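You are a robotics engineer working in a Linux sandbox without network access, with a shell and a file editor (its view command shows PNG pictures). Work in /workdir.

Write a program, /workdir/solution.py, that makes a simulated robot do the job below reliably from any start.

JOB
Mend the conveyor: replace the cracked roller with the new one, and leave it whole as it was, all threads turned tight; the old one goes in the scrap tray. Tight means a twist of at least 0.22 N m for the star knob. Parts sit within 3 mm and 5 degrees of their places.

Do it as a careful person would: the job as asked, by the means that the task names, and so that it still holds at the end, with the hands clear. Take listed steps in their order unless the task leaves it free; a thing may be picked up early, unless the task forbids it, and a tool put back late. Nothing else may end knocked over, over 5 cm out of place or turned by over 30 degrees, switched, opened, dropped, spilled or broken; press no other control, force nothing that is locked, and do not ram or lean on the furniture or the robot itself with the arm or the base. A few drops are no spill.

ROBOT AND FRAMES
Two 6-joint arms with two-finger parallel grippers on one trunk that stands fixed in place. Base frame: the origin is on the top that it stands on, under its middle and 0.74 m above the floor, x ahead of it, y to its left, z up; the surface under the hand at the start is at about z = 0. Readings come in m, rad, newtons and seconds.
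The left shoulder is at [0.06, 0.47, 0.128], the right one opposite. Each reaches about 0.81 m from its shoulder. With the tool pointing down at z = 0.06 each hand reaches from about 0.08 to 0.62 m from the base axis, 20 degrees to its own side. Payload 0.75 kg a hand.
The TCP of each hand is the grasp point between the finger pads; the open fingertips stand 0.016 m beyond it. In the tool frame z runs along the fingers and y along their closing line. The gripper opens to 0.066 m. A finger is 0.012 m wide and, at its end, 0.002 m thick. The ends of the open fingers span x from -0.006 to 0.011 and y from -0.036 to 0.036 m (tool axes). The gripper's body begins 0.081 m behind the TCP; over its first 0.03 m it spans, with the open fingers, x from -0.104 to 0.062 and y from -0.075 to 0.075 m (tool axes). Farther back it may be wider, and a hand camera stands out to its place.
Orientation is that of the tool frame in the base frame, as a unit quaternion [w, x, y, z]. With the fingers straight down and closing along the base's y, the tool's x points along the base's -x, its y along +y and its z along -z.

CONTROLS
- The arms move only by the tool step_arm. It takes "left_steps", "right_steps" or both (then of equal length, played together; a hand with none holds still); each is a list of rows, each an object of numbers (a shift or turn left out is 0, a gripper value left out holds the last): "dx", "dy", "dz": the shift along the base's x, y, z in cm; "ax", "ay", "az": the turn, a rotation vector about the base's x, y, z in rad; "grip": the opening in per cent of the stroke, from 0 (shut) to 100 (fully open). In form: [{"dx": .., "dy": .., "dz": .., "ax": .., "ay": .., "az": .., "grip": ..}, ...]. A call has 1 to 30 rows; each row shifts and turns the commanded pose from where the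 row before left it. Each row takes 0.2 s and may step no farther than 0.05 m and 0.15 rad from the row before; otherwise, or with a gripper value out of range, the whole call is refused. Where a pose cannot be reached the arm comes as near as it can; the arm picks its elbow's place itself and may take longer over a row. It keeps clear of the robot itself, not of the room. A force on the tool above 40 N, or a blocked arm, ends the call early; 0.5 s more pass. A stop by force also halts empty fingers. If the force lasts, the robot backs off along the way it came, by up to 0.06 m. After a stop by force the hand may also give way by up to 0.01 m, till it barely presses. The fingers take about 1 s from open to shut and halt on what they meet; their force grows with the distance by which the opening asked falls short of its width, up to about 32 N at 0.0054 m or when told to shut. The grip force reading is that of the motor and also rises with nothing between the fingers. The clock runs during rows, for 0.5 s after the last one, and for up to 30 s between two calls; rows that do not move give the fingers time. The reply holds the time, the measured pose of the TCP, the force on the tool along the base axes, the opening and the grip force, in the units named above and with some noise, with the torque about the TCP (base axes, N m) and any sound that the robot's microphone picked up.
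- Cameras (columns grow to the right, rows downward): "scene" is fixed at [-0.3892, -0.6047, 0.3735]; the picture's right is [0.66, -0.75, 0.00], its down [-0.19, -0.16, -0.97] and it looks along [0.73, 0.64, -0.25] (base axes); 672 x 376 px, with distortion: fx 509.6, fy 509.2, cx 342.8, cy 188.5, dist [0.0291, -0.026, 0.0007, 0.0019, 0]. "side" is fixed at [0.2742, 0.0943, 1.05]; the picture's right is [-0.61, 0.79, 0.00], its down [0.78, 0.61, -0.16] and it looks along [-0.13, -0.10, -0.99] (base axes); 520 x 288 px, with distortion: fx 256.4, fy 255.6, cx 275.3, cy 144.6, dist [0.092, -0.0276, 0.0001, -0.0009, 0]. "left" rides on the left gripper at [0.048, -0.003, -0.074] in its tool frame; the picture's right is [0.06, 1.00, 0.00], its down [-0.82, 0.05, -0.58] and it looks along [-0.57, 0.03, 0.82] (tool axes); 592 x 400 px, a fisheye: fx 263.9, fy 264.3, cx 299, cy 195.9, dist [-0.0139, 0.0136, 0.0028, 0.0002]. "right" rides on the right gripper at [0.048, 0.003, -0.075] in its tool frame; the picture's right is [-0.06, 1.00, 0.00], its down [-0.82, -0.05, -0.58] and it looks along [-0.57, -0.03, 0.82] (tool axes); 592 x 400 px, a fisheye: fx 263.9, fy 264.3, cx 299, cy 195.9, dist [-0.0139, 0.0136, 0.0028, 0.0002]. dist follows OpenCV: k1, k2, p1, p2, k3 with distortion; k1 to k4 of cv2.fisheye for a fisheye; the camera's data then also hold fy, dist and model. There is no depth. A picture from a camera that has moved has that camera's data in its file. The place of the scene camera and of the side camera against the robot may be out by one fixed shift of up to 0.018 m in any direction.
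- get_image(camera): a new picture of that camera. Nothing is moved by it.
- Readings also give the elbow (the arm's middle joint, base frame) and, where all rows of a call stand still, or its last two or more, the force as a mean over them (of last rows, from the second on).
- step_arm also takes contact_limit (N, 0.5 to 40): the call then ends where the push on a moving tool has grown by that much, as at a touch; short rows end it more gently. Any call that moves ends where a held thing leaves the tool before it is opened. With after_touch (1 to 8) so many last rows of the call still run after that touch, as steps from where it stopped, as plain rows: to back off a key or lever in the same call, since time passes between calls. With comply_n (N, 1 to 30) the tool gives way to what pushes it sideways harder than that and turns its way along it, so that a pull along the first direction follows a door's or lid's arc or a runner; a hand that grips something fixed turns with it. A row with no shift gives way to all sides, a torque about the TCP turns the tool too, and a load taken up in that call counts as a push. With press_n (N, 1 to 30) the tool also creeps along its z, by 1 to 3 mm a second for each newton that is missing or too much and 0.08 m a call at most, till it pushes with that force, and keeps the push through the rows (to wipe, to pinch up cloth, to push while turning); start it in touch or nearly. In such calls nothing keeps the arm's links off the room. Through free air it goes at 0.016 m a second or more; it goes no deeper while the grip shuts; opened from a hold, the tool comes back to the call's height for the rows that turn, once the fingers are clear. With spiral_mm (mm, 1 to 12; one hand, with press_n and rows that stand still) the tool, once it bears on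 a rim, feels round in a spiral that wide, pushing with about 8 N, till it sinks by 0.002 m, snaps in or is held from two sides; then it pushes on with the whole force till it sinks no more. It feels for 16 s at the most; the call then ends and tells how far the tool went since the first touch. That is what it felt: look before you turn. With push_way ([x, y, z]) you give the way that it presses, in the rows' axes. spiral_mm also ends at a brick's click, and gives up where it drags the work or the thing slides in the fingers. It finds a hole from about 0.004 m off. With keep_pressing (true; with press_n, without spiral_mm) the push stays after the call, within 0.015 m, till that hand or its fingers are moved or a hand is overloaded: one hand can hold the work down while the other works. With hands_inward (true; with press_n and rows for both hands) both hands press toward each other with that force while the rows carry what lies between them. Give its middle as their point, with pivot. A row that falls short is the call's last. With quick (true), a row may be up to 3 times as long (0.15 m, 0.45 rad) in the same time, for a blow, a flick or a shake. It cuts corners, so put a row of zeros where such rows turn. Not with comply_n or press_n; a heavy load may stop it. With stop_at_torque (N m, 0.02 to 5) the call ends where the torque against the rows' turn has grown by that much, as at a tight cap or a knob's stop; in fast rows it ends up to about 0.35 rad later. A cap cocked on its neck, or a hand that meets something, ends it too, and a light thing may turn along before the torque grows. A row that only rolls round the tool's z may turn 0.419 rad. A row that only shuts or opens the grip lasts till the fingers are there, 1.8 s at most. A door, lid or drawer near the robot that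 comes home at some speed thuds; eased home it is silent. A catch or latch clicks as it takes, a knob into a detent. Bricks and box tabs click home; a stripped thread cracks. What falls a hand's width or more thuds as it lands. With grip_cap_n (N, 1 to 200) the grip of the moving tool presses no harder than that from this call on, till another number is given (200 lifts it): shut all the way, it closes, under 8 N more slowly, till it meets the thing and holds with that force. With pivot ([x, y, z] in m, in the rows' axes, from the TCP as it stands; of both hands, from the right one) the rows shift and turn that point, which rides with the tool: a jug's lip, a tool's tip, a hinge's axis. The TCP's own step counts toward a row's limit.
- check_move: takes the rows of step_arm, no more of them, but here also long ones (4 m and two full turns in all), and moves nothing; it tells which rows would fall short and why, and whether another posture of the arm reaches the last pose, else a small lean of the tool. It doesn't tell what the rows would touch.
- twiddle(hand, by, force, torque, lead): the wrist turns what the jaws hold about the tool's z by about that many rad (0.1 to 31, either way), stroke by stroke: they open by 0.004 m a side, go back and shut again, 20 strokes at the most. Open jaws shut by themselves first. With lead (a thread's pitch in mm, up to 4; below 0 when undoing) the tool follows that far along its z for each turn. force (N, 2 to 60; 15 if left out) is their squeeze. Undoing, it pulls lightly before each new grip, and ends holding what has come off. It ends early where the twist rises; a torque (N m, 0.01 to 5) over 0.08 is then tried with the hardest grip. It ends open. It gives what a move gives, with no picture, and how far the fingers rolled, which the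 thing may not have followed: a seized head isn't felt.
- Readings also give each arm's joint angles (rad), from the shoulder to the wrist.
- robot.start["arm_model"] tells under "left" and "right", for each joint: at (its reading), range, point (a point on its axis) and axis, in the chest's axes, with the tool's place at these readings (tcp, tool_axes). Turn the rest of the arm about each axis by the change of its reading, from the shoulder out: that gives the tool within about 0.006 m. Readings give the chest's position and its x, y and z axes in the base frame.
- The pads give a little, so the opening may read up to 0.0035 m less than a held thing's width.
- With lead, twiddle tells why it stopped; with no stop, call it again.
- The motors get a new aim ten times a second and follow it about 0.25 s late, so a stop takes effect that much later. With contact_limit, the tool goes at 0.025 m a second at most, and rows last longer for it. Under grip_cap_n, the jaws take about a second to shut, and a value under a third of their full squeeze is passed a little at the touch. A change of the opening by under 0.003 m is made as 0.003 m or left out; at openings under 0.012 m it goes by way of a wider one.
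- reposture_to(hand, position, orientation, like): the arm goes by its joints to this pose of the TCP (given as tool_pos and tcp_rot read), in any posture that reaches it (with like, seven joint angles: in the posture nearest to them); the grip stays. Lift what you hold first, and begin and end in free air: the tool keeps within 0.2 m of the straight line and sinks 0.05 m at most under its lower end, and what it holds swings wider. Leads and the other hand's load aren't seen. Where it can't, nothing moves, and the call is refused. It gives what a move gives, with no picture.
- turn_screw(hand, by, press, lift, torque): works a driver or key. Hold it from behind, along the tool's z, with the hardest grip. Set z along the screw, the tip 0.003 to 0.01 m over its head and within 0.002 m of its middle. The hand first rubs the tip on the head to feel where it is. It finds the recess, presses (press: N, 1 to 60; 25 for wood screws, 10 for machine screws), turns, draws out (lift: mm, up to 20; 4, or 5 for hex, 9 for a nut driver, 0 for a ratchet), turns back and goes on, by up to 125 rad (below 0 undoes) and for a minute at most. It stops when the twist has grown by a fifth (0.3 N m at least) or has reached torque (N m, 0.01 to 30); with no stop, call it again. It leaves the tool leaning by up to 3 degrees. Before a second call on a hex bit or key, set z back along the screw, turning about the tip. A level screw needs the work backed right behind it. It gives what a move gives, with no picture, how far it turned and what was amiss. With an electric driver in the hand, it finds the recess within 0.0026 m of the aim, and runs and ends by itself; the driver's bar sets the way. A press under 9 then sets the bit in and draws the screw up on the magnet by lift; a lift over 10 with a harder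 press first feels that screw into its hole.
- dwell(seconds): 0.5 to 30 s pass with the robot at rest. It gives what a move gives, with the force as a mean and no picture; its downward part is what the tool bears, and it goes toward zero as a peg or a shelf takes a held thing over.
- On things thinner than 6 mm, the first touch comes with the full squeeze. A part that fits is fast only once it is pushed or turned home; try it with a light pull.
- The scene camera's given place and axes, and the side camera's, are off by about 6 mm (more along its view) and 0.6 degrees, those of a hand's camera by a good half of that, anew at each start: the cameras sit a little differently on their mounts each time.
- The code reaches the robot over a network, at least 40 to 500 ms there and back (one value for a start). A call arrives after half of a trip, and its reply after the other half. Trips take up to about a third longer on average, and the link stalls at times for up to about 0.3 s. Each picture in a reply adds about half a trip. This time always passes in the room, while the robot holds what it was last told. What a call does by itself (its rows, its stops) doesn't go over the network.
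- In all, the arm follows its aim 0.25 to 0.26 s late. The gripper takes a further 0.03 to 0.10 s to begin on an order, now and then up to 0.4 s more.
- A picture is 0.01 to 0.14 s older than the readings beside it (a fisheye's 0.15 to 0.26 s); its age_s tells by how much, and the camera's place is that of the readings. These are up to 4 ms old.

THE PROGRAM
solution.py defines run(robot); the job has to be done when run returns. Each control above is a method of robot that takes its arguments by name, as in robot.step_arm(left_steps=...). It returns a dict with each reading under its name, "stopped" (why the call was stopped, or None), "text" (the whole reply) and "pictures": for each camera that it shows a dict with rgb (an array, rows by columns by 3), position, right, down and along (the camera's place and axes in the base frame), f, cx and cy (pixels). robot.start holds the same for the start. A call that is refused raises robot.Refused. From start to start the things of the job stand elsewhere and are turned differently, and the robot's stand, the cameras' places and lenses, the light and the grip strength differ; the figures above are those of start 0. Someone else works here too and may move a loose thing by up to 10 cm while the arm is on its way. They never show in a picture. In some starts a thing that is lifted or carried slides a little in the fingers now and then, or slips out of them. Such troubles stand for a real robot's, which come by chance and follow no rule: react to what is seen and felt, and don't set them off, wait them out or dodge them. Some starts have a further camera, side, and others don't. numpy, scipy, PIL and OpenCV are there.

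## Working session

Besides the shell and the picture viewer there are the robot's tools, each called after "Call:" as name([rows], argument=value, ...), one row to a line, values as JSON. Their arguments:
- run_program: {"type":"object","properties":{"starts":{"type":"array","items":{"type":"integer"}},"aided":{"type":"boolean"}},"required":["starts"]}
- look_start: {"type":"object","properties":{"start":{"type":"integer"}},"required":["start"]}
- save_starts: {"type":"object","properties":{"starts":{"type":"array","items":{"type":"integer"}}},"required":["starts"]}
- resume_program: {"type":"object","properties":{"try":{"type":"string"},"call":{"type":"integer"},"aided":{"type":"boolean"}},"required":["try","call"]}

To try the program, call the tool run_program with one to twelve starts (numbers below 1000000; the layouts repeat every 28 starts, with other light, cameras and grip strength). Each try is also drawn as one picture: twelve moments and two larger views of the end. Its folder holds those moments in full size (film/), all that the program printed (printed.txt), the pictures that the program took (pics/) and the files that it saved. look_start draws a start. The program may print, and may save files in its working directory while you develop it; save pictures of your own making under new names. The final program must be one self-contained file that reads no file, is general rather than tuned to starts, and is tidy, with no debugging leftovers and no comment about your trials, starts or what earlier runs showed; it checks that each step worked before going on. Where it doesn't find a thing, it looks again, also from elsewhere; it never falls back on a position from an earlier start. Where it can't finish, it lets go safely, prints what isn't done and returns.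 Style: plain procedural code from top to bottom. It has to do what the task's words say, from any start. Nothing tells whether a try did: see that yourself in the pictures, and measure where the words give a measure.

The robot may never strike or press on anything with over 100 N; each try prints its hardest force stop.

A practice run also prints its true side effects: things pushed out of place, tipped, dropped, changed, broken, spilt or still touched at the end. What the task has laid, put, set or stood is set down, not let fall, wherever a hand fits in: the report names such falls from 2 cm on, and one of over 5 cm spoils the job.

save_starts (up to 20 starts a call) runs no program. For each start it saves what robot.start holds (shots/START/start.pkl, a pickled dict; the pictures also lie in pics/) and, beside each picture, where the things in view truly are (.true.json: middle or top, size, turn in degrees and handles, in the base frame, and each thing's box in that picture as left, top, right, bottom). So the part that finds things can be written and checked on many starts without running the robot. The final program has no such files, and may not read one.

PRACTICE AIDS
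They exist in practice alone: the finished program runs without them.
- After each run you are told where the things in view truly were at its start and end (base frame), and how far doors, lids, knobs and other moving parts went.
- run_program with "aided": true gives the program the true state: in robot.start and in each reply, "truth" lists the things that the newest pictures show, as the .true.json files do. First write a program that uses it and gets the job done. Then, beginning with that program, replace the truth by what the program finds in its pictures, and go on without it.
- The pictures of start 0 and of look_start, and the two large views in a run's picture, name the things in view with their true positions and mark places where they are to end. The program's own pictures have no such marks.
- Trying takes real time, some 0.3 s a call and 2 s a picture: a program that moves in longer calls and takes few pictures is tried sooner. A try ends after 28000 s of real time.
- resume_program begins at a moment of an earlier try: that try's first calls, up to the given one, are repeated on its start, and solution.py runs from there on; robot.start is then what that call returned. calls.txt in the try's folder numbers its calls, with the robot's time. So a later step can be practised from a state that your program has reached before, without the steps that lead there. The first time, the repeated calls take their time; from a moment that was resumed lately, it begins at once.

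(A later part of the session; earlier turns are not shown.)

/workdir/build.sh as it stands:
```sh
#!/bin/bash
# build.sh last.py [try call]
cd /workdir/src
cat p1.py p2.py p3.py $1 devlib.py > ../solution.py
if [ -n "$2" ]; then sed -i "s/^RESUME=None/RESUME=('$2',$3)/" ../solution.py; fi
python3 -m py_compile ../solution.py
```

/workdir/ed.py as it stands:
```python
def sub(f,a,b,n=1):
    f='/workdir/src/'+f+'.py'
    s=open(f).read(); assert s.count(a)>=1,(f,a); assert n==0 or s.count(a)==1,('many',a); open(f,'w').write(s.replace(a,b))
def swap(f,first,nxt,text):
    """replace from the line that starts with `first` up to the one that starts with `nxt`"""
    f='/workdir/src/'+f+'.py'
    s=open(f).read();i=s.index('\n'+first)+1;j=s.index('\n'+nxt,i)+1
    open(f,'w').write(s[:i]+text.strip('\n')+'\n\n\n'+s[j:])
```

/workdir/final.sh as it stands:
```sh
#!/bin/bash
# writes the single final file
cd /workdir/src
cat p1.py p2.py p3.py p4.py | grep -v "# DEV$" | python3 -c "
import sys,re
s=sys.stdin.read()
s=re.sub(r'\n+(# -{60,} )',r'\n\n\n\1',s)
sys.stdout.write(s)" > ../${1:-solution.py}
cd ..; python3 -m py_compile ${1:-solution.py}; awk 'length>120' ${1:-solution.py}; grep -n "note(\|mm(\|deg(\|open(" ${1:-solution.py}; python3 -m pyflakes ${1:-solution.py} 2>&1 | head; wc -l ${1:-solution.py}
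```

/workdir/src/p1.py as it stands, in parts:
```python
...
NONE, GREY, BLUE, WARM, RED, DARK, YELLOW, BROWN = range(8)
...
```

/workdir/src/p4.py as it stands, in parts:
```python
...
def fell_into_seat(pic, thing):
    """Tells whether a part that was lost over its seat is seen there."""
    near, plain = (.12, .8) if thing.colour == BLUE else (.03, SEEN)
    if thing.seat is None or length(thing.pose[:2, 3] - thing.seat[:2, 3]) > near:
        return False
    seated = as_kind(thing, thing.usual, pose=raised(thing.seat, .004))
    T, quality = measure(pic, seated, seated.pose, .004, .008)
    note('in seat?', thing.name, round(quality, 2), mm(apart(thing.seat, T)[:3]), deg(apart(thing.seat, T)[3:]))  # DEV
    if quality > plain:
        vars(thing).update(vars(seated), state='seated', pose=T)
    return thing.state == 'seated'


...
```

```bash
cd /workdir; sed -n 580,890p src/p4.py
```

```text
def view_conveyor(arm):
    """Looks round until the conveyor is seen. Gives the pictures, the best of them and the conveyor's pose in it."""
    for x, y in VIEWPOINTS:
        pics, guesses, best = look_round(arm, x, y), [], (250, None, None)
        for pic in pics:
            scores, yaws = match(table_view(pic, .055)[0], WHOLE, {BLUE: BLUE, WARM: WARM},
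                                 np.radians(range(-90, 90, 6)))
            cell = np.unravel_index(scores.argmax(), scores.shape)
            guesses.append((scores[cell], pic, level(np.r_[GRID[cell], 0], yaws[cell])))
        for score, pic, guess in sorted(guesses, key=lambda guess: -guess[0])[:2]:
            # The rollers repeat, so the fit starts at several places along the conveyor.
            for along in np.arange(-.08, .09, .02):
                T, count, share = fit_in_room(pic, guess @ frame([0, along, 0]), WHOLE, [], [.015] * 3 + [.06] * 3,
                                              shades=[BLUE, WARM], reaches=(18, 9, 5, 3, 2))
                if score > .2 and share > .6 and count > best[0]:
                    note('conveyor', arm.name, round(score, 2), count, round(share, 2), mm(T[:3, 3]), deg(turn_of(T[:3, :3])))  # DEV
                    best = count, pic, T
        if best[1] is not None:
            return pics, best[1], best[2]
    raise Trouble('the conveyor is not found')


def cracked_slot(pics):
    """The number of the slot whose roller is brown rather than yellow, or None if that is not plain."""
    hues = []
    for y in SLOTS:
        P = put(job.conveyor, [[x, y + side, .059] for x in np.linspace(-.03, .03, 15) for side in (-.005, 0, .005)])
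        rgb = []
        for pic in pics:
            uv = project(pic, put(inv(pic['frame']), P))
            rgb.append(sample(pic['image'], uv)[in_sight(pic, uv)])
        r, g, b = np.vstack(rgb).T
        warm = r > 1.2 * b + 5
        hues.append(np.median((r - g)[warm] / (r - b)[warm]) if warm.sum() > 15 else np.nan)
    if np.isnan(hues).any() or np.diff(np.sort(hues))[-1] < .06:
        return None
    return np.argmax(hues)


def coloured_cells(pic, hidden_by=()):
    """The cells of the table in which something coloured is seen, and all that are seen."""
    view, seen = table_view(pic, .008, hidden_by)
    return cv2.blur(view[..., [BLUE, WARM, RED]].max(-1), (3, 3)) > .15, seen


def survey():
    """Finds the conveyor, its parts and the bare parts of the table. Gives the cracked roller and the pictures."""
    views = [view_conveyor(arm) for arm in job.arms.values()]
    # The hands' places are read better than their tilts, so the conveyor is placed by where it sees them.
    read = np.array([pic['read'][:3, 3] for _, pic, _ in views])
    local = np.array([put(inv(T), pic['read'][:3, 3]) for _, pic, T in views])
    yaw = np.arctan2(*(read[0] - read[1])[1::-1]) - np.arctan2(*(local[0] - local[1])[1::-1])
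    job.conveyor = level((read - put(level([0, 0, 0], yaw), local)).mean(0) * [1, 1, 0], yaw)
    for end, side in (('near', -1), ('far', 1)):
        add_thing(f'{end} knob', 'knob', job.conveyor @ knob_seat(side), rise=0.)
        add_thing(f'{end} guide', 'guide', job.conveyor @ guide_seat(side))
    rollers, pics = [add_thing('roller', 'roller', job.conveyor @ roller_seat(y)) for y in SLOTS], []
    for arm, (more, best, T) in zip(job.arms.values(), views):
        take_error(arm, best, T)
        note('error', arm.name, mm(arm.shift), deg(arm.tilt), mm(job.conveyor[:3, 3]), deg(heading(job.conveyor)))  # DEV
        pics += [aligned(arm, dict(pic, frame=corrected(arm, pic['read']) @ arm.mount)) for pic in more]
    job.bare = np.any([seen & ~coloured for coloured, seen in map(coloured_cells, pics)], 0)
    for x, y in VIEWPOINTS[1:]:
        if cracked_slot(pics) is None:
            pics += look_round(job.active, x, y)
    if cracked_slot(pics) is None:
        raise Trouble('no roller is seen to be cracked')
    return rollers[cracked_slot(pics)], pics


# ---------------------------------------------------------------- taking and laying

def holds(arm, thing):
    return thing.gaps[0] < arm.gap < thing.gaps[1]


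def check_hold(arm):
    thing = held_thing()
    if thing and not holds(arm, thing):
        thing.state, thing.pose = 'lost', pose(arm) @ thing.in_hand
        raise Trouble(f'the {thing.name} has left the fingers')


def measure_held(arm, pic, thing):
    """Sees how the thing lies in the fingers."""
    T, best = inv(arm.mount) @ thing.in_hand, (None, 0, 0)
    middle, others = put(inv(arm.mount), [.003, 0, .01]), moved(inv(pic['frame']), obstacles(thing))
    if thing.kind == 'guide':
        T = slid_to_hole(pic, T)
    for reaches in ((8, 4, 2, 2), (24, 12, 6, 3, 2)):
        spread = np.array(thing.shifts) * (reaches[0] / 8) ** .5
        best = max(best, fit(pic, T, thing.solids, others, spread, middle, reaches), key=lambda f: f[1] * f[2])
        if best[2] > .8:
            break
    note('held', thing.name, best[1], round(best[2], 2), mm(apart(thing.in_hand, arm.mount @ (T if best[0] is None else best[0]))[:3]), deg(apart(thing.in_hand, arm.mount @ (T if best[0] is None else best[0]))[3:]), pic.get('hole', ''), 'is', mm((arm.mount @ (T if best[0] is None else best[0]))[:3, 3]))  # DEV
    if best[1] >= 15 and best[2] > .35:
        T = arm.mount @ best[0]
        # A knob's turn about its own axis does not matter.
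        thing.in_hand = T @ level([0, 0, 0], heading(inv(T) @ thing.in_hand) * (thing.kind == 'knob'))


def plan_hold(arm, thing):
    """Chooses how to hold the thing where it lies; gives the tool's pose."""
    ways = [(S, H, a + b + .1 * sum(length(apart(thing.pose @ S @ H, T)) < .15 for T in thing.missed))
            for S, a in thing.turns for H, b in thing.holds]
    goal = thing.place if thing.state == 'seated' else thing.seat
    if thing.kind == 'guide' and goal is not None:
        # A guide fits one way round only, so the hold has to suit where it goes as well.
        ways = [(S, H, cost + strain(arm, goal @ H)) for S, H, cost in ways]
    S, H, _ = ways[choose(arm, [(thing.pose @ S @ H, cost) for S, H, cost in ways], closing_points(thing), thing)]
    thing.in_hand = inv(H)
    return thing.pose @ S @ H


def draw_clear(arm, guide):
    """Slides a guide to where the fingers get round it, with their shut tips pressed on its flat leg."""
    def merit(shift):
        way = [frame(s * shift) @ guide.pose for s in (.3, .6, 1)]
        room = room_for([way[-1] @ H for H, _ in guide.holds], closing_points(guide), obstacles(guide)).max()
        return min(room, .015) + 4 * min(room_for(way, surface_points(guide), obstacles(guide)).min(), .002) \
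            - .05 * length(shift)

    shift = max([d * turn([0, 0, a])[0] for d in (.03, .05, .08, .11) for a in np.arange(24) * np.pi / 12], key=merit)
    jaws(arm, 0)
    flat = guide.pose @ ENDWISE[guide.kind == 'fallen guide']
    touches = [flat @ frame([x, -.017, .004], turn([lean, 0, 0])) @ down([0, 0, .017], a)
               for x in (-.05, -.015, .015, .05) for lean in (0, .2, .35) for a in np.arange(4) * np.pi / 2]
    costs = 20 * np.maximum(.003 - room_for([frame(shift) @ T for T in touches], hand_points(0), obstacles(guide)), 0) \
        + [.1 * length(T[:2, 3] - guide.pose[:2, 3]) + .02 * length(T[:2, 2]) for T in touches]
    T = touches[choose(arm, list(zip(touches, costs)), hand_points(0), guide)]
    travel(arm, raised(T, .07))
    settle(arm, raised(T, .01), .002)
    lower(arm, T, .004)
    rows = rows_to(arm, arm.aim + joints_for(arm, frame(shift + .01 * unit(shift)) @ pose(arm)) - arm.q, .005)
    play(arm, [row(np.zeros(6))] * 3 + rows, press_n=6, push_way=[0, 0, -1])
    note('drawn', mm(shift), mm(pose(arm)[:3, 3] - T[:3, 3]), arm.force)  # DEV
    guide.pose = frame(apart(T, pose(arm))[:3] * [1, 1, 0]) @ guide.pose
    lift(arm, .06)


def reach_over(arm, thing):
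    """Brings the hand, opened for the thing, just over it and sees exactly where it is now."""
    for _ in range(6):
        use(arm)
        if thing.state == 'lost':
            search(arm, thing)
        elif thing.state == 'seated':
            jaws(arm, thing.opening)
            travel(arm, backed(plan_hold(arm, thing), .045))
            located_picture(arm)
            return
        elif thing.kind == 'leaning guide':
            jaws(arm, thing.opening)
            travel(arm, backed(plan_hold(arm, thing), .07))
            locate_hand(arm, picture(arm), least=100)
            return
        else:
            jaws(arm, OPEN)
            travel(arm, backed(plan_hold(arm, thing), .085))
            if not look_at(arm, thing):
                continue
            T = plan_hold(arm, thing)
            if room_for([T], closing_points(thing), obstacles(thing))[0] < -.0005:
                if thing.kind in ('guide', 'fallen guide'):
                    draw_clear(arm, thing)
                    continue
                if thing.kind == 'knob':
                    vars(thing).update(vars(as_kind(thing, 'cramped knob')))
                    continue
            jaws(arm, thing.opening)
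            travel(arm, backed(T, .045))
            if look_at(arm, thing):
                return
    raise Trouble(f'the {thing.name} is not seen clearly')


def close_round(arm, thing, T):
    """Brings the open fingers down round the thing, to this pose, and grips it."""
    if thing.kind == 'leaning guide':
        settle(arm, raised(T, .032), .0015, 3)
        lower(arm, raised(T, .003), 0)
    elif thing.kind == 'tented guide':
        # The fingertips go down until they bear on the table, and once more when they are nearly round it.
        settle(arm, raised(T, .032), .0015, 3)
        for gap in (arm.gap, .037):
            jaws(arm, gap)
            lower(arm, T, .006)
    else:
        if length(apart(pose(arm), T)[:3]) > .015:
            settle(arm, backed(T, .027), .0015, 3)
            if move(arm, T, .008, free=.003, contact_limit=25) and length(apart(pose(arm), T)[:3]) > .006:
                raise Trouble(f'the fingers meet something at the {thing.name}')
        settle(arm, T, .0013, 3, free=.006)
        settle(arm, T, .004, 2, free=.006)
        if length(apart(pose(arm), T)[:3]) > .005:
            raise Trouble(f'the fingers do not get round the {thing.name}')
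    # The jaws centre the thing and square it; what is left of the miss stays in the hold.
    x, _, z, _, pitch, _ = apart(np.eye(4), inv(pose(arm)) @ T)
    jaws(arm, max(0, thing.gaps[0] - .004))
    if not holds(arm, thing):
        raise Trouble(f'the {thing.name} is not in the fingers')
    return frame([x, 0, z], turn([0, pitch, 0]))


def lift(arm, height):
    move(arm, raised(pose(arm), height), .008, free=.003)
    check_hold(arm)


def grasp(arm, thing):
    """Takes a thing from its seat or from wherever it lies. A hold that fails is shunned the next time."""
    reach_over(arm, thing)
    T = plan_hold(arm, thing)
    thing.missed.append(T)
    if thing.state == 'loose':
        thing.state = 'lost'
    thing.in_hand = close_round(arm, thing, T) @ thing.in_hand
    note('grasped', thing.name, mm(arm.gap), job.reply[arm.name + '_grasp_force'])  # DEV
    start = pose(arm)
    move(arm, raised(start, thing.clear), .008, free=.003)
    if pose(arm)[2, 3] < start[2, 3] + thing.clear / 3:
        raise Trouble(f'the {thing.name} does not lift')
    thing.state = 'held'
    check_hold(arm)
    thing.missed = []
    if thing.kind in RIGHTING:
        vars(thing).update(RIGHTING[thing.kind], place=None)
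        lay_aside(arm, thing)
        raise Trouble(f'the {thing.name} had to be righted first')


def lower(arm, T, beyond):
    """Steps down to a pose, and that far beyond it, until the load bears. Gives the height left above the pose."""
    aim, unloaded = pose(arm)[2, 3] - T[2, 3], np.inf
    while True:
        aim -= .004
        stopped = move(arm, raised(T, aim), .005, free=.0022)
        check_hold(arm)
        left, unloaded = pose(arm)[2, 3] - T[2, 3], min(unloaded, arm.force[2])
        note('  lower', mm(aim), mm(apart(T, pose(arm))[:3]), arm.force)  # DEV
        if stopped or aim < -beyond or left - aim > .007 or (left - aim > .002 and arm.force[2] > unloaded + 6):
            return left


def let_go(arm, thing, state, at):
    thing.state, thing.pose = state, at
    play(arm, relax_rows(arm) + [grip_row(thing.opening)])
    if thing.kind == 'fallen guide':
        # Drawn off level, the upper finger tips it over.
        move(arm, frame(pose(arm)[:3, 2] * [-.03, -.03, 0]) @ pose(arm), .006, free=.003)
    move(arm, backed(pose(arm), .045), .012, free=.006)


def righting_cost(arm, thing, T):
    """How awkward it will be to stand a knob up once it is laid down at this pose."""
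    axis = moved(T, thing.solids)[0][1][:3, 2]
    if thing.colour != DARK or axis[2] > .9:
        return 0
    fallen, kind = level(T[:3, 3], np.arctan2(axis[1], axis[0])), KINDS['fallen knob']
    ways = [(fallen @ H, 0) for H, cost in kind['holds'] if not cost]
    return costs_of(arm, ways, hand_points(kind['opening']), thing).min()


def lay_costs(arm, thing, target):
    """The cost of each of the poses that come to the same for the held thing at a target."""
    ways = [(target @ S @ inv(thing.in_hand), cost + righting_cost(arm, thing, target @ S)) for S, cost in thing.turns]
    return costs_of(arm, ways, hand_points(thing.opening), thing)


def aim_load(arm, thing, target):
    c = lay_costs(arm, thing, target); note('aim', c.argmin(), 'of', len(c), 'cost', round(c.min(), 3), 'room', mm(job.room[c.argmin()]))  # DEV
    return target @ thing.turns[lay_costs(arm, thing, target).argmin()][0]


def set_down(arm, thing, target):
    """Lowers the held thing until it rests, and lets go. Keeps it and tells so if it comes to rest too high."""
    T = target @ inv(thing.in_hand)
    move(arm, raised(T, .016), .008, free=.006, contact_limit=20)
    left = lower(arm, T, .02)
    note('laid', thing.name, mm(left))  # DEV
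    if left > (.03 if thing.kind in RIGHTING and thing.kind != 'fallen guide' else .012):
        lift(arm, .03)
        return False
    at = pose(arm) @ thing.in_hand
    at = level(np.r_[at[:2, 3], target[2, 3]], heading(at))
    let_go(arm, thing, 'lost' if thing.kind in RIGHTING else 'loose', at)
    return True


def choose_place(arm, thing, reserved):
    """Finds a bare place on the table for a part, easy to reach and with room round it; tells whether there is one."""
    solids = obstacles(thing) + moved(job.conveyor, SHUNNED) + [s for t in reserved for s in moved(t.place, t.solids)]
    local, reach = put(inv(job.conveyor), FLOOR)[..., :2], length(GRID - arm.shoulder[:2])
    free = job.bare & (abs(local) < BENCH - [.03, .05]).all(-1) & (abs(local) > [.085, .125]).any(-1)
    for height in (.003, ROLLER_RADIUS):
        free &= clearance(FLOOR + [0, 0, height], solids) > .001
    free = cv2.distanceTransform(free.astype(np.uint8), cv2.DIST_L2, 5) * CELL
    cells = np.argwhere((free > .01) & (reach > .2) & (reach < .55))
    at = FLOOR[tuple(cells.T)]
    above = np.min([clearance(at + [0, 0, z], solids) - r for z, r in ((.12, .04), (.17, .09), (.27, .09))], 0)
    cost = .02 * length(at - thing.seat[:3, 3]) + .2 * np.maximum(abs(reach[tuple(cells.T)] - .38) - .12, 0) \
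        + .15 * np.maximum(.18 - clearance(at + [0, 0, .2], ROBOT[:2]), 0)
    places, held = [], thing.state == 'held'
    for yaw in np.radians([0, 30, -30, 60, -60, 90, -90]) if thing.colour == BLUE else (0,):
        start = level([0, 0, thing.rest], heading(thing.seat) + yaw)
        offsets = np.unique(np.round(put(start, footprint(thing))[:, :2] / CELL).astype(int), axis=0)
        index = np.clip(cells[:, None] + offsets, 0, np.array(free.shape) - 1)
        room = np.minimum(free[index[..., 0], index[..., 1]].min(1), above)
        merit = np.minimum(room, .028) - cost - .002 * abs(yaw) - (room < .008)
        # For a thing that is in the hand, several places are weighed by how the hand would get there.
        for _ in range(8 if held else 1):
```

```bash
cd /workdir; cp -r src old/src_050; python3 - <<'E'
from ed import *
sub('p4','''    if quality > plain:
        vars(thing).update(vars(seated), state='seated', pose=T)''','''    if quality > plain and (thing.colour != BLUE or T[2, 3] < thing.seat[2, 3] + .009):
        vars(thing).update(vars(seated), state='seated', pose=T)''')
E
grep -n "in seat?" runs/050*/o.txt runs/04[5-9]*/o.txt | grep guide | head -40; cat src/x9.py; ./build.sh "p4.py x9.py"
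```

```text
runs/050_start10/o.txt:116:153 280.9 in seat? near guide 0 [0.0, 0.0, 4.0] [0.0, 0.0, 0.0]
runs/050_start10/o.txt:120:156 288.3 in seat? near guide 0 [0.0, 0.0, 4.0] [0.0, 0.0, 0.0]
runs/050_start10/o.txt:179:223 384.5 in seat? far guide 0.68 [19.8, -0.1, 0.8] [-0.4, 0.4, -178.6]
runs/050_start10/o.txt:183:226 392.0 in seat? far guide 0.32 [21.3, 0.2, -1.6] [0.4, -0.1, -178.4]
runs/050_start10/o.txt:187:230 403.3 in seat? far guide 0.77 [-5.4, -1.1, 23.3] [0.6, -1.2, 2.3]
runs/050_start11/o.txt:117:152 295.6 in seat? near guide 0.93 [-1.7, 1.2, 0.5] [-0.9, 0.8, -0.1]
runs/050_start12/o.txt:118:147 274.3 in seat? near guide 0 [0.0, 0.0, 4.0] [0.0, 0.0, 0.0]
runs/050_start12/o.txt:122:150 281.5 in seat? near guide 0 [0.0, 0.0, 4.0] [0.0, 0.0, 0.0]
runs/050_start12/o.txt:255:291 510.7 in seat? near guide 0 [0.0, 0.0, 4.0] [0.0, 0.0, 0.0]
runs/050_start12/o.txt:259:294 518.2 in seat? near guide 0.15 [-33.7, 0.2, 15.4] [0.6, 0.0, -179.9]
runs/050_start12/o.txt:263:297 525.6 in seat? near guide 0 [0.0, 0.0, 4.0] [0.0, 0.0, 0.0]
runs/050_start5/o.txt:138:172 320.6 in seat? far guide 0.75 [-1.4, 0.5, -0.2] [-0.0, 0.7, 0.0]
runs/050_start5/o.txt:142:175 328.2 in seat? far guide 0.93 [0.4, 0.4, 0.9] [-0.5, 0.2, -0.0]
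runs/050_start5/o.txt:157:196 353.8 in seat? far guide 0.61 [15.4, 0.5, 10.5] [-0.9, -0.3, -179.9]
runs/050_start5/o.txt:161:199 362.1 in seat? far guide 0.68 [-2.8, 0.0, 34.9] [-0.4, -2.2, -0.1]
runs/050_start5/o.txt:165:202 369.5 in seat? far guide 0.76 [15.7, 0.3, 20.5] [-2.6, 1.7, -179.8]
runs/050_start5/o.txt:224:263 479.2 in seat? near guide 0 [0.0, 0.0, 4.0] [0.0, 0.0, 0.0]
runs/050_start5/o.txt:228:266 486.9 in seat? near guide 0 [0.0, 0.0, 4.0] [0.0, 0.0, 0.0]
runs/050_start5/o.txt:232:269 494.4 in seat? near guide 0 [0.0, 0.0, 4.0] [0.0, 0.0, 0.0]
runs/050_start6/o.txt:226:257 525.8 in seat? far guide 0.0 [-2.2, -0.1, -0.3] [-0.0, -0.1, -1.7]
runs/050_start6/o.txt:230:261 537.5 in seat? far guide 0 [0.0, 0.0, 4.0] [0.0, 0.0, 0.0]
runs/050_start6/o.txt:234:264 545.2 in seat? far guide 0 [0.0, 0.0, 4.0] [0.0, 0.0, 0.0]
runs/050_start7/o.txt:111:152 317.8 in seat? near guide 0.82 [7.8, 0.5, 1.5] [-0.4, -0.9, 0.1]
runs/050_start7/o.txt:277:325 650.4 in seat? near guide 0 [0.0, 0.0, 4.0] [0.0, 0.0, 0.0]
runs/050_start7/o.txt:281:329 662.7 in seat? near guide 0 [0.0, 0.0, 4.0] [0.0, 0.0, 0.0]
runs/050_start7/o.txt:285:332 670.1 in seat? near guide 0 [0.0, 0.0, 4.0] [0.0, 0.0, 0.0]
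runs/050_start8/o.txt:111:152 292.4 in seat? near guide 0.27 [5.1, -2.3, 24.2] [-0.6, 0.3, -1.8]
runs/050_start8/o.txt:117:160 311.0 in seat? near guide 0 [0.0, 0.0, 4.0] [0.0, 0.0, 0.0]
runs/050_start8/o.txt:234:287 525.9 in seat? far guide 0.55 [-2.4, -0.5, 1.4] [-0.2, 0.0, 0.0]
runs/050_start8/o.txt:238:290 533.5 in seat? far guide 0.74 [-1.3, -20.4, 30.5] [0.5, -1.7, -0.2]
runs/050_start8/o.txt:242:294 544.8 in seat? far guide 0.73 [14.8, -40.1, 22.9] [-2.9, 1.3, -179.7]
runs/050_start9/o.txt:117:147 265.5 in seat? near guide 0.7 [-25.3, -0.4, 32.3] [-2.2, 0.2, 177.0]
runs/050_start9/o.txt:121:150 272.8 in seat? near guide 0.88 [5.2, -0.3, 19.1] [-0.0, 1.0, -2.1]
runs/050_start9/o.txt:214:248 394.2 in seat? far guide 0.77 [-0.8, -0.0, -0.1] [0.1, -0.1, 0.3]
runs/050_start9/o.txt:218:252 402.9 in seat? far guide 0.92 [0.4, 0.6, 1.5] [-0.8, -0.1, 0.1]
runs/050_start9/o.txt:257:299 462.3 in seat? far guide 0 [0.0, 0.0, 4.0] [0.0, 0.0, 0.0]
runs/050_start9/o.txt:351:337 608.3 in seat? far guide 0 [0.0, 0.0, 4.0] [0.0, 0.0, 0.0]
# fault injection: a guide is let go at a random moment of its way between its seat and its place
def drop_on_way(arm,thing,T,rs):
    sync(arm);way=plan_way(arm,T);marks=[pose(arm)]+way
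    cost=np.array([length(apart(a,b)[:3])/.025+length(apart(a,b)[3:])/.13+3 for a,b in zip(marks,marks[1:])])
    cost[0]*=.1;cost[-1]*=.1;i=rs.choice(len(way),p=cost/cost.sum())
    for F in way[:i]: move(arm,F,.025)
    rows=rows_to(arm,joints_for(arm,way[i])+arm.sag,.025);k=int(len(rows)*(rs.rand()**1.6 if thing.pose[2,3]>.03 else 1-.999*rs.rand()**1.6))
    rows=rows[:k+2];rows[k]=dict(rows[k],**grip_row(arm.gap+.006))
    play(arm,rows);sync(arm)
    thing.state,thing.pose='lost',pose(arm)@thing.in_hand
    note('INJECT drop',thing.name,'leg',i,'of',len(way),mm(put(inv(job.conveyor),thing.pose[:3,3])),deg(heading(thing.pose)))
    raise Trouble('injected')
_done=[];SEED=11;CAP=1400
def truth(): return [(mm(put(inv(job.conveyor),x['centre'])),x.get('tilt'),x.get('turn')) for x in job.robot.truth if x['name']=='side guide']
def cycle(k):
    def step(t):
        arm=job.fitter
        if k not in _done:
            rs=np.random.RandomState(int(abs(job.conveyor[:2,3].sum())*1e6)%100000+k+SEED)
            seated=t.state=='seated'
            grasp(arm,t);_done.append(k)
            drop_on_way(arm,t,raised(t.place,.055)@inv(t.in_hand) if seated else raised(t.seat,.041)@inv(t.in_hand),rs)
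        if t.state=='lost': search(arm,t)
        note('FOUND',t.name,t.kind,t.state,mm(put(inv(job.conveyor),put(t.pose,GUIDE_MIDDLE))),truth())
        if t.state=='seated' or t.kind!='guide' or t.pose[2,3]>.008 or length(t.pose[:2,3]-t.place[:2,3])>.03:
            grasp(arm,t);lay_aside(arm,t)
        note('RECOVERED',t.name)
    return step
def persist(step, thing):
    for attempt in range(8):
        try:
            if attempt: free_hand(job.active)
            return step(thing)
        except Trouble as trouble:
            note('TROUBLE', trouble)
            if attempt == 7 or 'not found' in str(trouble): raise
def run(robot):
    set_up(robot)
    job.conveyor, job.things, job.active = None, [], job.arms['right']
    s=plan_job();bad=[]
    persist(*s[0]);persist(*s[1])
    for k in range(6):
        if len(_kept)>75 or _time.time()-job.robot.t0>1000: break
        t=s[2+k%2][1]
        if t.name in bad: continue
        try: persist(cycle(k),t)
        except Trouble as e:
            note('NOT RECOVERED',t.name,e,truth());bad.append(t.name);free_hand(job.active)
    park(job.active)
```

Call:
run_program(starts=[9,7,13,14], aided=true)

```text
start 9: the program ran to its end; ended at 678 s after 345 calls; force stops 0; side effects: none; picture: runs/051_start9/film.png
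truly, at the start (base frame, m): yellow roller middle [0.33, 0.02, 0.046], turned -90.0 degrees; yellow roller middle [0.33, -0.04, 0.046], turned -90.0 degrees; new roller middle [0.351, -0.376, 0.016], turned -135.0 degrees; yellow roller middle [0.33, -0.16, 0.046], turned -90.0 degrees; side guide middle [0.4, -0.07, 0.063], turned -90.0 degrees; side guide middle [0.26, -0.07, 0.063], turned 90.0 degrees; star knob middle [0.402, -0.071, 0.075], turned -90.0 degrees; star knob middle [0.258, -0.071, 0.075], turned -90.0 degrees; cracked roller middle [0.33, -0.1, 0.046], turned -90.0 degrees; scrap top [0.28, 0.232, 0.004], turned -86.0 degrees; scrap tray middle [0.28, 0.232, 0.018], turned -86.0 degrees; leaflet middle [0.607, -0.16, 0.133], turned -84.0 degrees
truly, at the end (base frame, m): yellow roller middle [0.33, 0.02, 0.045], turned -90.0 degrees; yellow roller middle [0.33, -0.04, 0.045], turned -90.0 degrees; new roller middle [0.351, -0.376, 0.016], turned -135.0 degrees; yellow roller middle [0.33, -0.16, 0.045], turned -90.0 degrees; side guide middle [0.147, -0.238, 0.013], turned -180.0 degrees; side guide middle [0.328, -0.495, 0.013], turned 180.0 degrees; star knob middle [0.055, -0.185, 0.021], turned 12.0 degrees; star knob middle [0.178, 0.015, 0.021], turned 8.0 degrees; cracked roller middle [0.33, -0.1, 0.045], turned -90.0 degrees; scrap top [0.28, 0.232, 0.004], turned -86.0 degrees; scrap tray middle [0.28, 0.232, 0.018], turned -86.0 degrees; leaflet middle [0.607, -0.16, 0.133], turned -84.0 degrees
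real 1191 cpu 200 pics 40

start 7: the program ran to its end; ended at 657 s after 325 calls; force stops 0; side effects: none; picture: runs/051_start7/film.png
truly, at the start (base frame, m): yellow roller middle [0.18, 0.17, 0.046], turned -90.0 degrees; yellow roller middle [0.18, 0.11, 0.046], turned -90.0 degrees; new roller middle [0.253, -0.111, 0.016], turned 78.0 degrees; yellow roller middle [0.18, -0.01, 0.046], turned -90.0 degrees; side guide middle [0.25, 0.08, 0.063], turned -90.0 degrees; side guide middle [0.11, 0.08, 0.063], turned 90.0 degrees; star knob middle [0.252, 0.079, 0.075], turned -90.0 degrees; star knob middle [0.108, 0.079, 0.075], turned -90.0 degrees; cracked roller middle [0.18, 0.05, 0.046], turned -90.0 degrees; scrap top [0.267, 0.385, 0.004], turned -113.0 degrees; scrap tray middle [0.267, 0.385, 0.018], turned -113.0 degrees
truly, at the end (base frame, m): yellow roller middle [0.18, 0.17, 0.046], turned -90.0 degrees; yellow roller middle [0.18, 0.11, 0.046], turned -90.0 degrees; new roller middle [0.253, -0.111, 0.016], turned 78.0 degrees; yellow roller middle [0.18, -0.01, 0.046], turned -90.0 degrees; side guide middle [0.351, 0.533, 0.013], turned -29.0 degrees; side guide middle [-0.036, 0.194, 0.013], turned 90.0 degrees; star knob middle [-0.111, 0.239, 0.021], turned -31.0 degrees; star knob middle [-0.109, 0.188, 0.021], turned -79.0 degrees; cracked roller middle [0.18, 0.05, 0.046], turned -90.0 degrees; scrap top [0.267, 0.385, 0.004], turned -113.0 degrees; scrap tray middle [0.267, 0.385, 0.018], turned -113.0 degrees; leaflet middle [0.46, -0.017, 0.133], turned -94.0 degrees
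real 1055 cpu 82 pics 35

start 13: the program crashed; ended at 791 s after 405 calls; force stops 0; side effects: none; picture: runs/051_start13/film.png
truly, at the start (base frame, m): yellow roller middle [0.28, 0.07, 0.046], turned -90.0 degrees; yellow roller middle [0.28, 0.01, 0.046], turned -90.0 degrees; new roller middle [0.299, -0.187, 0.016], turned 75.0 degrees; yellow roller middle [0.28, -0.11, 0.046], turned -90.0 degrees; side guide middle [0.35, -0.02, 0.063], turned -90.0 degrees; side guide middle [0.21, -0.02, 0.063], turned 90.0 degrees; star knob middle [0.352, -0.021, 0.075], turned -90.0 degrees; star knob middle [0.208, -0.021, 0.075], turned -90.0 degrees; cracked roller middle [0.28, -0.05, 0.046], turned -90.0 degrees; scrap top [0.364, 0.227, 0.004], turned -95.0 degrees; scrap tray middle [0.364, 0.227, 0.018], turned -95.0 degrees; leaflet middle [0.564, 0.004, 0.133], turned -95.0 degrees
truly, at the end (base frame, m): yellow roller middle [0.28, 0.07, 0.046], turned -90.0 degrees; yellow roller middle [0.28, 0.01, 0.046], turned -90.0 degrees; new roller middle [0.299, -0.187, 0.016], turned 75.0 degrees; yellow roller middle [0.28, -0.11, 0.046], turned -90.0 degrees; side guide middle [0.166, -0.122, 0.013], turned -89.0 degrees; side guide middle [0.173, -0.04, 0.005], turned 91.0 degrees; star knob middle [0.356, -0.305, 0.021], turned -73.0 degrees; star knob middle [0.0, -0.204, 0.021], turned -17.0 degrees; cracked roller middle [0.28, -0.05, 0.045], turned -90.0 degrees; scrap top [0.364, 0.227, 0.004], turned -95.0 degrees; scrap tray middle [0.364, 0.227, 0.018], turned -95.0 degrees; leaflet middle [0.564, 0.004, 0.133], turned -95.0 degrees
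real 1429 cpu 317 pics 46
Traceback (most recent call last):
  File "solution.py", line 1958, in run
    try: _run(r)
         ~~~~^^^
  File "solution.py", line 1909, in run
    try: persist(cycle(k),t)
         ~~~~~~~^^^^^^^^^^^^
  File "solution.py", line 1896, in persist
    return step(thing)
  File "solution.py", line 1889, in step
    grasp(arm,t);lay_aside(arm,t)
    ~~~~~^^^^^^^
  File "solution.py", line 1458, in grasp
    reach_over(arm, thing)
    ~~~~~~~~~~^^^^^^^^^^^^
  File "solution.py", line 1405, in reach_over
    travel(arm, backed(plan_hold(arm, thing), .085))
    ~~~~~~^^^^^^^^^^^^^^^^^^^^^^^^^^^^^^^^^^^^^^^^^^
  File "solution.py", line 911, in travel
    sync(arm)
    ~~~~^^^^^
  File "solution.py", line 553, in sync
    take_readings(job.robot.reposture_to(
                  ~~~~~~~~~~~~~~~~~~~~~~^
  File "solution.py", line 1938, in call
    assert _time.time()-s.t0<CAP,'time cap'
           ^^^^^^^^^^^^^^^^^^^^^
AssertionError: time cap

start 14: the program ran to its end; ended at 645 s after 355 calls; force stops 0; side effects: none; picture: runs/051_start14/film.png
truly, at the start (base frame, m): yellow roller middle [0.23, 0.12, 0.046], turned -90.0 degrees; yellow roller middle [0.23, 0.06, 0.046], turned -90.0 degrees; new roller middle [0.282, -0.156, 0.016], turned 78.0 degrees; yellow roller middle [0.23, -0.06, 0.046], turned -90.0 degrees; side guide middle [0.3, 0.03, 0.063], turned -90.0 degrees; side guide middle [0.16, 0.03, 0.063], turned 90.0 degrees; star knob middle [0.302, 0.029, 0.075], turned -90.0 degrees; star knob middle [0.158, 0.029, 0.075], turned -90.0 degrees; cracked roller middle [0.23, 0.0, 0.046], turned -90.0 degrees; scrap top [0.399, 0.3, 0.004], turned -60.0 degrees; leaflet middle [0.504, -0.056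, 0.133], turned -93.0 degrees; scrap tray middle [0.399, 0.3, 0.018], turned -60.0 degrees
truly, at the end (base frame, m): yellow roller middle [0.23, 0.12, 0.045], turned -90.0 degrees; yellow roller middle [0.23, 0.06, 0.045], turned -90.0 degrees; new roller middle [0.282, -0.156, 0.016], turned 78.0 degrees; yellow roller middle [0.23, -0.06, 0.045], turned -90.0 degrees; side guide middle [0.334, 0.449, 0.013], turned -151.0 degrees; side guide middle [0.016, 0.186, 0.013], turned 89.0 degrees; star knob middle [0.302, 0.229, 0.021], turned -29.0 degrees; star knob middle [0.155, 0.306, 0.021], turned 58.0 degrees; cracked roller middle [0.23, 0.0, 0.045], turned -90.0 degrees; scrap top [0.399, 0.3, 0.004], turned -60.0 degrees; scrap tray middle [0.399, 0.3, 0.018], turned -60.0 degrees; leaflet middle [0.504, -0.056, 0.133], turned -93.0 degrees
real 1024 cpu 77 pics 39
```

```bash
cd /workdir; for s in 9 7 13 14; do echo == $s; grep -h "INJECT\|FOUND\|RECOVERED\|TROUBLE\|in seat\|drawn" runs/051_start$s/o.txt | cut -c1-220; done; ./final.sh; cp solution.py old/solution_final_b.py
```

```text
== 9
146 257.7 INJECT drop near guide leg 1 of 3 [-156.1, -43.5, 94.1] -88.6
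146 257.7 TROUBLE injected
152 266.1 in seat? near guide 0.33 [-34.4, 59.1, -10.1] [0.1, -0.0, 179.9]
155 273.1 in seat? near guide 0.19 [-32.8, -0.9, -2.3] [-0.2, -0.0, -179.7]
158 280.0 FOUND near guide fallen guide loose [-114.8, -22.3, 13.0] [([76.2, -2.3, 63.0], 0, None), ([-106.3, -19.5, 15.0], 90, None)]
186 329.8 TROUBLE the near guide had to be righted first
199 357.6 FOUND near guide guide loose [-3.2, -433.2, 13.0] [([76.2, -2.3, 63.0], 0, None), ([-7.0, -425.3, 13.0], 0, None)]
199 357.6 RECOVERED near guide
216 384.6 INJECT drop far guide leg 1 of 3 [-5.7, -25.4, 95.6] 91.6
216 384.6 TROUBLE injected
222 393.2 in seat? far guide 0.54 [-3.9, 0.3, -5.2] [0.1, -0.3, -1.9]
225 400.2 in seat? far guide 0 [0.0, 0.0, 4.0] [0.0, 0.0, 0.0]
229 410.6 in seat? far guide 0 [0.0, 0.0, 4.0] [0.0, 0.0, 0.0]
229 410.6 FOUND far guide leaning guide loose [30.0, -11.2, 76.0] [([35.9, -14.2, 76.0], 90, None), ([-7.0, -425.3, 13.0], 0, None)]
257 456.0 TROUBLE the far guide had to be righted first
268 472.5 FOUND far guide fallen guide loose [-162.8, -117.1, 13.0] [([-158.9, -117.1, 15.0], 90, None), ([-7.0, -425.3, 13.0], 0, None)]
297 520.7 TROUBLE the far guide had to be righted first
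310 539.6 FOUND far guide fallen guide loose [-178.8, -143.7, 13.0] [([-178.5, -139.6, 18.0], 26, None), ([-7.0, -425.3, 13.0], 0, None)]
342 674.1 RECOVERED far guide
== 7
148 308.1 INJECT drop near guide leg 1 of 3 [-162.8, 87.5, 137.5] -89.7
148 308.1 TROUBLE injected
161 334.2 FOUND near guide guide loose [-137.8, 57.2, 13.0] [([68.1, -3.5, 63.0], 0, None), ([-140.5, 55.0, 13.0], 0, None)]
188 384.7 RECOVERED near guide
204 407.5 INJECT drop far guide leg 1 of 3 [-2.7, 30.0, 95.6] 90.4
204 407.5 TROUBLE injected
210 417.2 in seat? far guide 0.4 [-3.9, 39.0, -5.1] [-0.3, -0.3, 5.1]
214 428.6 in seat? far guide 0 [0.0, 0.0, 4.0] [0.0, 0.0, 0.0]
217 436.6 in seat? far guide 0 [0.0, 0.0, 4.0] [0.0, 0.0, 0.0]
217 436.6 FOUND far guide leaning guide loose [33.7, 2.0, 76.0] [([31.1, -0.2, 76.0], 90, None), ([-217.1, 112.5, 13.0], 0, None)]
245 490.1 TROUBLE the far guide had to be righted first
257 514.5 FOUND far guide fallen guide loose [-146.4, 119.6, 13.0] [([-150.1, 117.0, 15.0], 90, None), ([-217.1, 112.5, 13.0], 0, None)]
282 569.4 TROUBLE the far guide had to be righted first
296 598.6 FOUND far guide guide loose [178.2, 476.1, 13.0] [([186.4, 475.7, 13.0], 0, None), ([-217.1, 112.5, 13.0], 0, None)]
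322 649.2 RECOVERED far guide
== 13
150 267.6 INJECT drop near guide leg 1 of 3 [-162.7, -114.3, 93.5] -90.5
150 267.6 TROUBLE injected
163 287.4 FOUND near guide guide loose [-141.8, -78.9, 13.0] [([65.1, -0.8, 63.0], 0, None), ([-148.4, -81.3, 13.0], 0, None)]
187 323.7 RECOVERED near guide
202 341.1 INJECT drop far guide leg 1 of 3 [18.4, -19.0, 82.6] 91.9
202 341.1 TROUBLE injected
208 349.5 in seat? far guide 0.91 [0.2, 0.3, -0.4] [-0.0, 0.3, 0.0]
208 349.5 FOUND far guide guide seated [70.3, 0.3, 62.6] [([65.1, -0.8, 63.0], 0, None), ([-211.9, -152.7, 13.0], 0, None)]
230 379.6 RECOVERED far guide
248 400.0 INJECT drop near guide leg 1 of 3 [-57.7, -1.7, 92.2] -90.6
248 400.0 TROUBLE injected
254 408.4 in seat? near guide 0 [0.0, 0.0, 4.0] [0.0, 0.0, 0.0]
257 415.9 in seat? near guide 0 [0.0, 0.0, 4.0] [0.0, 0.0, 0.0]
260 423.2 in seat? near guide 0 [0.0, 0.0, 4.0] [0.0, 0.0, 0.0]
260 423.2 FOUND near guide tented guide loose [-120.6, -18.9, 13.0] [([-135.2, -104.2, 13.0], 0, None), ([-124.8, -22.1, 5.0], 133, None)]
278 483.6 TROUBLE the near guide is not in the fingers
286 494.3 in seat? near guide 0.32 [-4.5, 0.0, -2.2] [0.0, 0.0, -0.0]
289 502.6 in seat? near guide 0 [0.0, 0.0, 4.0] [0.0, 0.0, 0.0]
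292 509.7 in seat? near guide 0 [0.0, 0.0, 4.0] [0.0, 0.0, 0.0]
292 509.7 FOUND near guide tented guide loose [-115.8, -17.8, 13.0] [([-131.2, -103.2, 13.0], 0, None), ([-120.8, -21.1, 5.0], 133, None)]
312 572.5 TROUBLE the near guide is not in the fingers
320 583.4 in seat? near guide 0.24 [-4.2, 0.0, -0.9] [-0.0, 0.0, 0.1]
324 591.9 in seat? near guide 0 [0.0, 0.0, 4.0] [0.0, 0.0, 0.0]
327 599.2 in seat? near guide 0 [0.0, 0.0, 4.0] [0.0, 0.0, 0.0]
327 599.2 FOUND near guide tented guide loose [-115.7, -18.1, 13.0] [([-131.2, -103.2, 13.0], 0, None), ([-120.8, -21.1, 5.0], 133, None)]
348 664.7 TROUBLE the near guide is not in the fingers
356 675.7 in seat? near guide 0.27 [-4.2, 0.0, -1.0] [0.0, 0.0, -0.1]
360 684.2 in seat? near guide 0 [0.0, 0.0, 4.0] [0.0, 0.0, 0.0]
363 691.3 in seat? near guide 0 [0.0, 0.0, 4.0] [0.0, 0.0, 0.0]
363 691.3 FOUND near guide tented guide loose [-115.6, -17.8, 13.0] [([-131.2, -103.2, 13.0], 0, None), ([-120.8, -21.1, 5.0], 133, None)]
391 765.6 TROUBLE the near guide has left the fingers
399 776.2 in seat? near guide 0.32 [-4.3, 0.0, -1.6] [-0.0, 0.0, 0.0]
402 783.6 in seat? near guide 0 [0.0, 0.0, 4.0] [0.0, 0.0, 0.0]
405 790.4 in seat? near guide 0.28 [-3.2, 0.1, 1.4] [-0.0, 0.0, 1.2]
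405 790.4 FOUND near guide tented guide loose [-106.8, -16.3, 13.0] [([-118.2, -104.1, 13.0], 0, None), ([-111.8, -22.0, 5.0], 133, None)]
== 14
152 291.2 INJECT drop near guide leg 1 of 3 [-153.3, 103.5, 124.8] -90.0
152 291.2 TROUBLE injected
165 316.0 FOUND near guide guide loose [-128.8, 61.5, 13.0] [([74.3, -4.0, 63.0], 0, None), ([-122.7, 57.1, 13.0], 0, None)]
190 357.7 RECOVERED near guide
203 376.3 INJECT drop far guide leg 1 of 3 [-41.8, 68.4, 91.8] 90.3
203 376.3 TROUBLE injected
216 400.6 FOUND far guide leaning guide loose [18.1, 101.9, 67.0] [([22.3, 34.0, 74.0], 0, None), ([-207.6, 153.2, 13.0], 0, None)]
246 451.9 TROUBLE the far guide had to be righted first
258 476.6 FOUND far guide guide loose [49.9, 392.3, 13.0] [([46.6, 400.0, 13.0], 0, None), ([-207.6, 153.2, 13.0], 0, None)]
289 528.0 RECOVERED far guide
310 560.1 INJECT drop near guide leg 1 of 3 [-98.5, 54.0, 106.8] -89.8
310 560.1 TROUBLE injected
316 569.3 in seat? near guide 0 [0.0, 0.0, 4.0] [0.0, 0.0, 0.0]
320 581.0 in seat? near guide 0 [0.0, 0.0, 4.0] [0.0, 0.0, 0.0]
323 588.5 in seat? near guide 0 [0.0, 0.0, 4.0] [0.0, 0.0, 0.0]
323 588.5 FOUND near guide guide loose [-145.0, 67.0, 13.0] [([108.6, 414.9, 13.0], 0, None), ([-140.7, 62.2, 13.0], 0, None)]
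352 639.3 RECOVERED near guide
python3.13: No module named pyflakes
1826 solution.py
```

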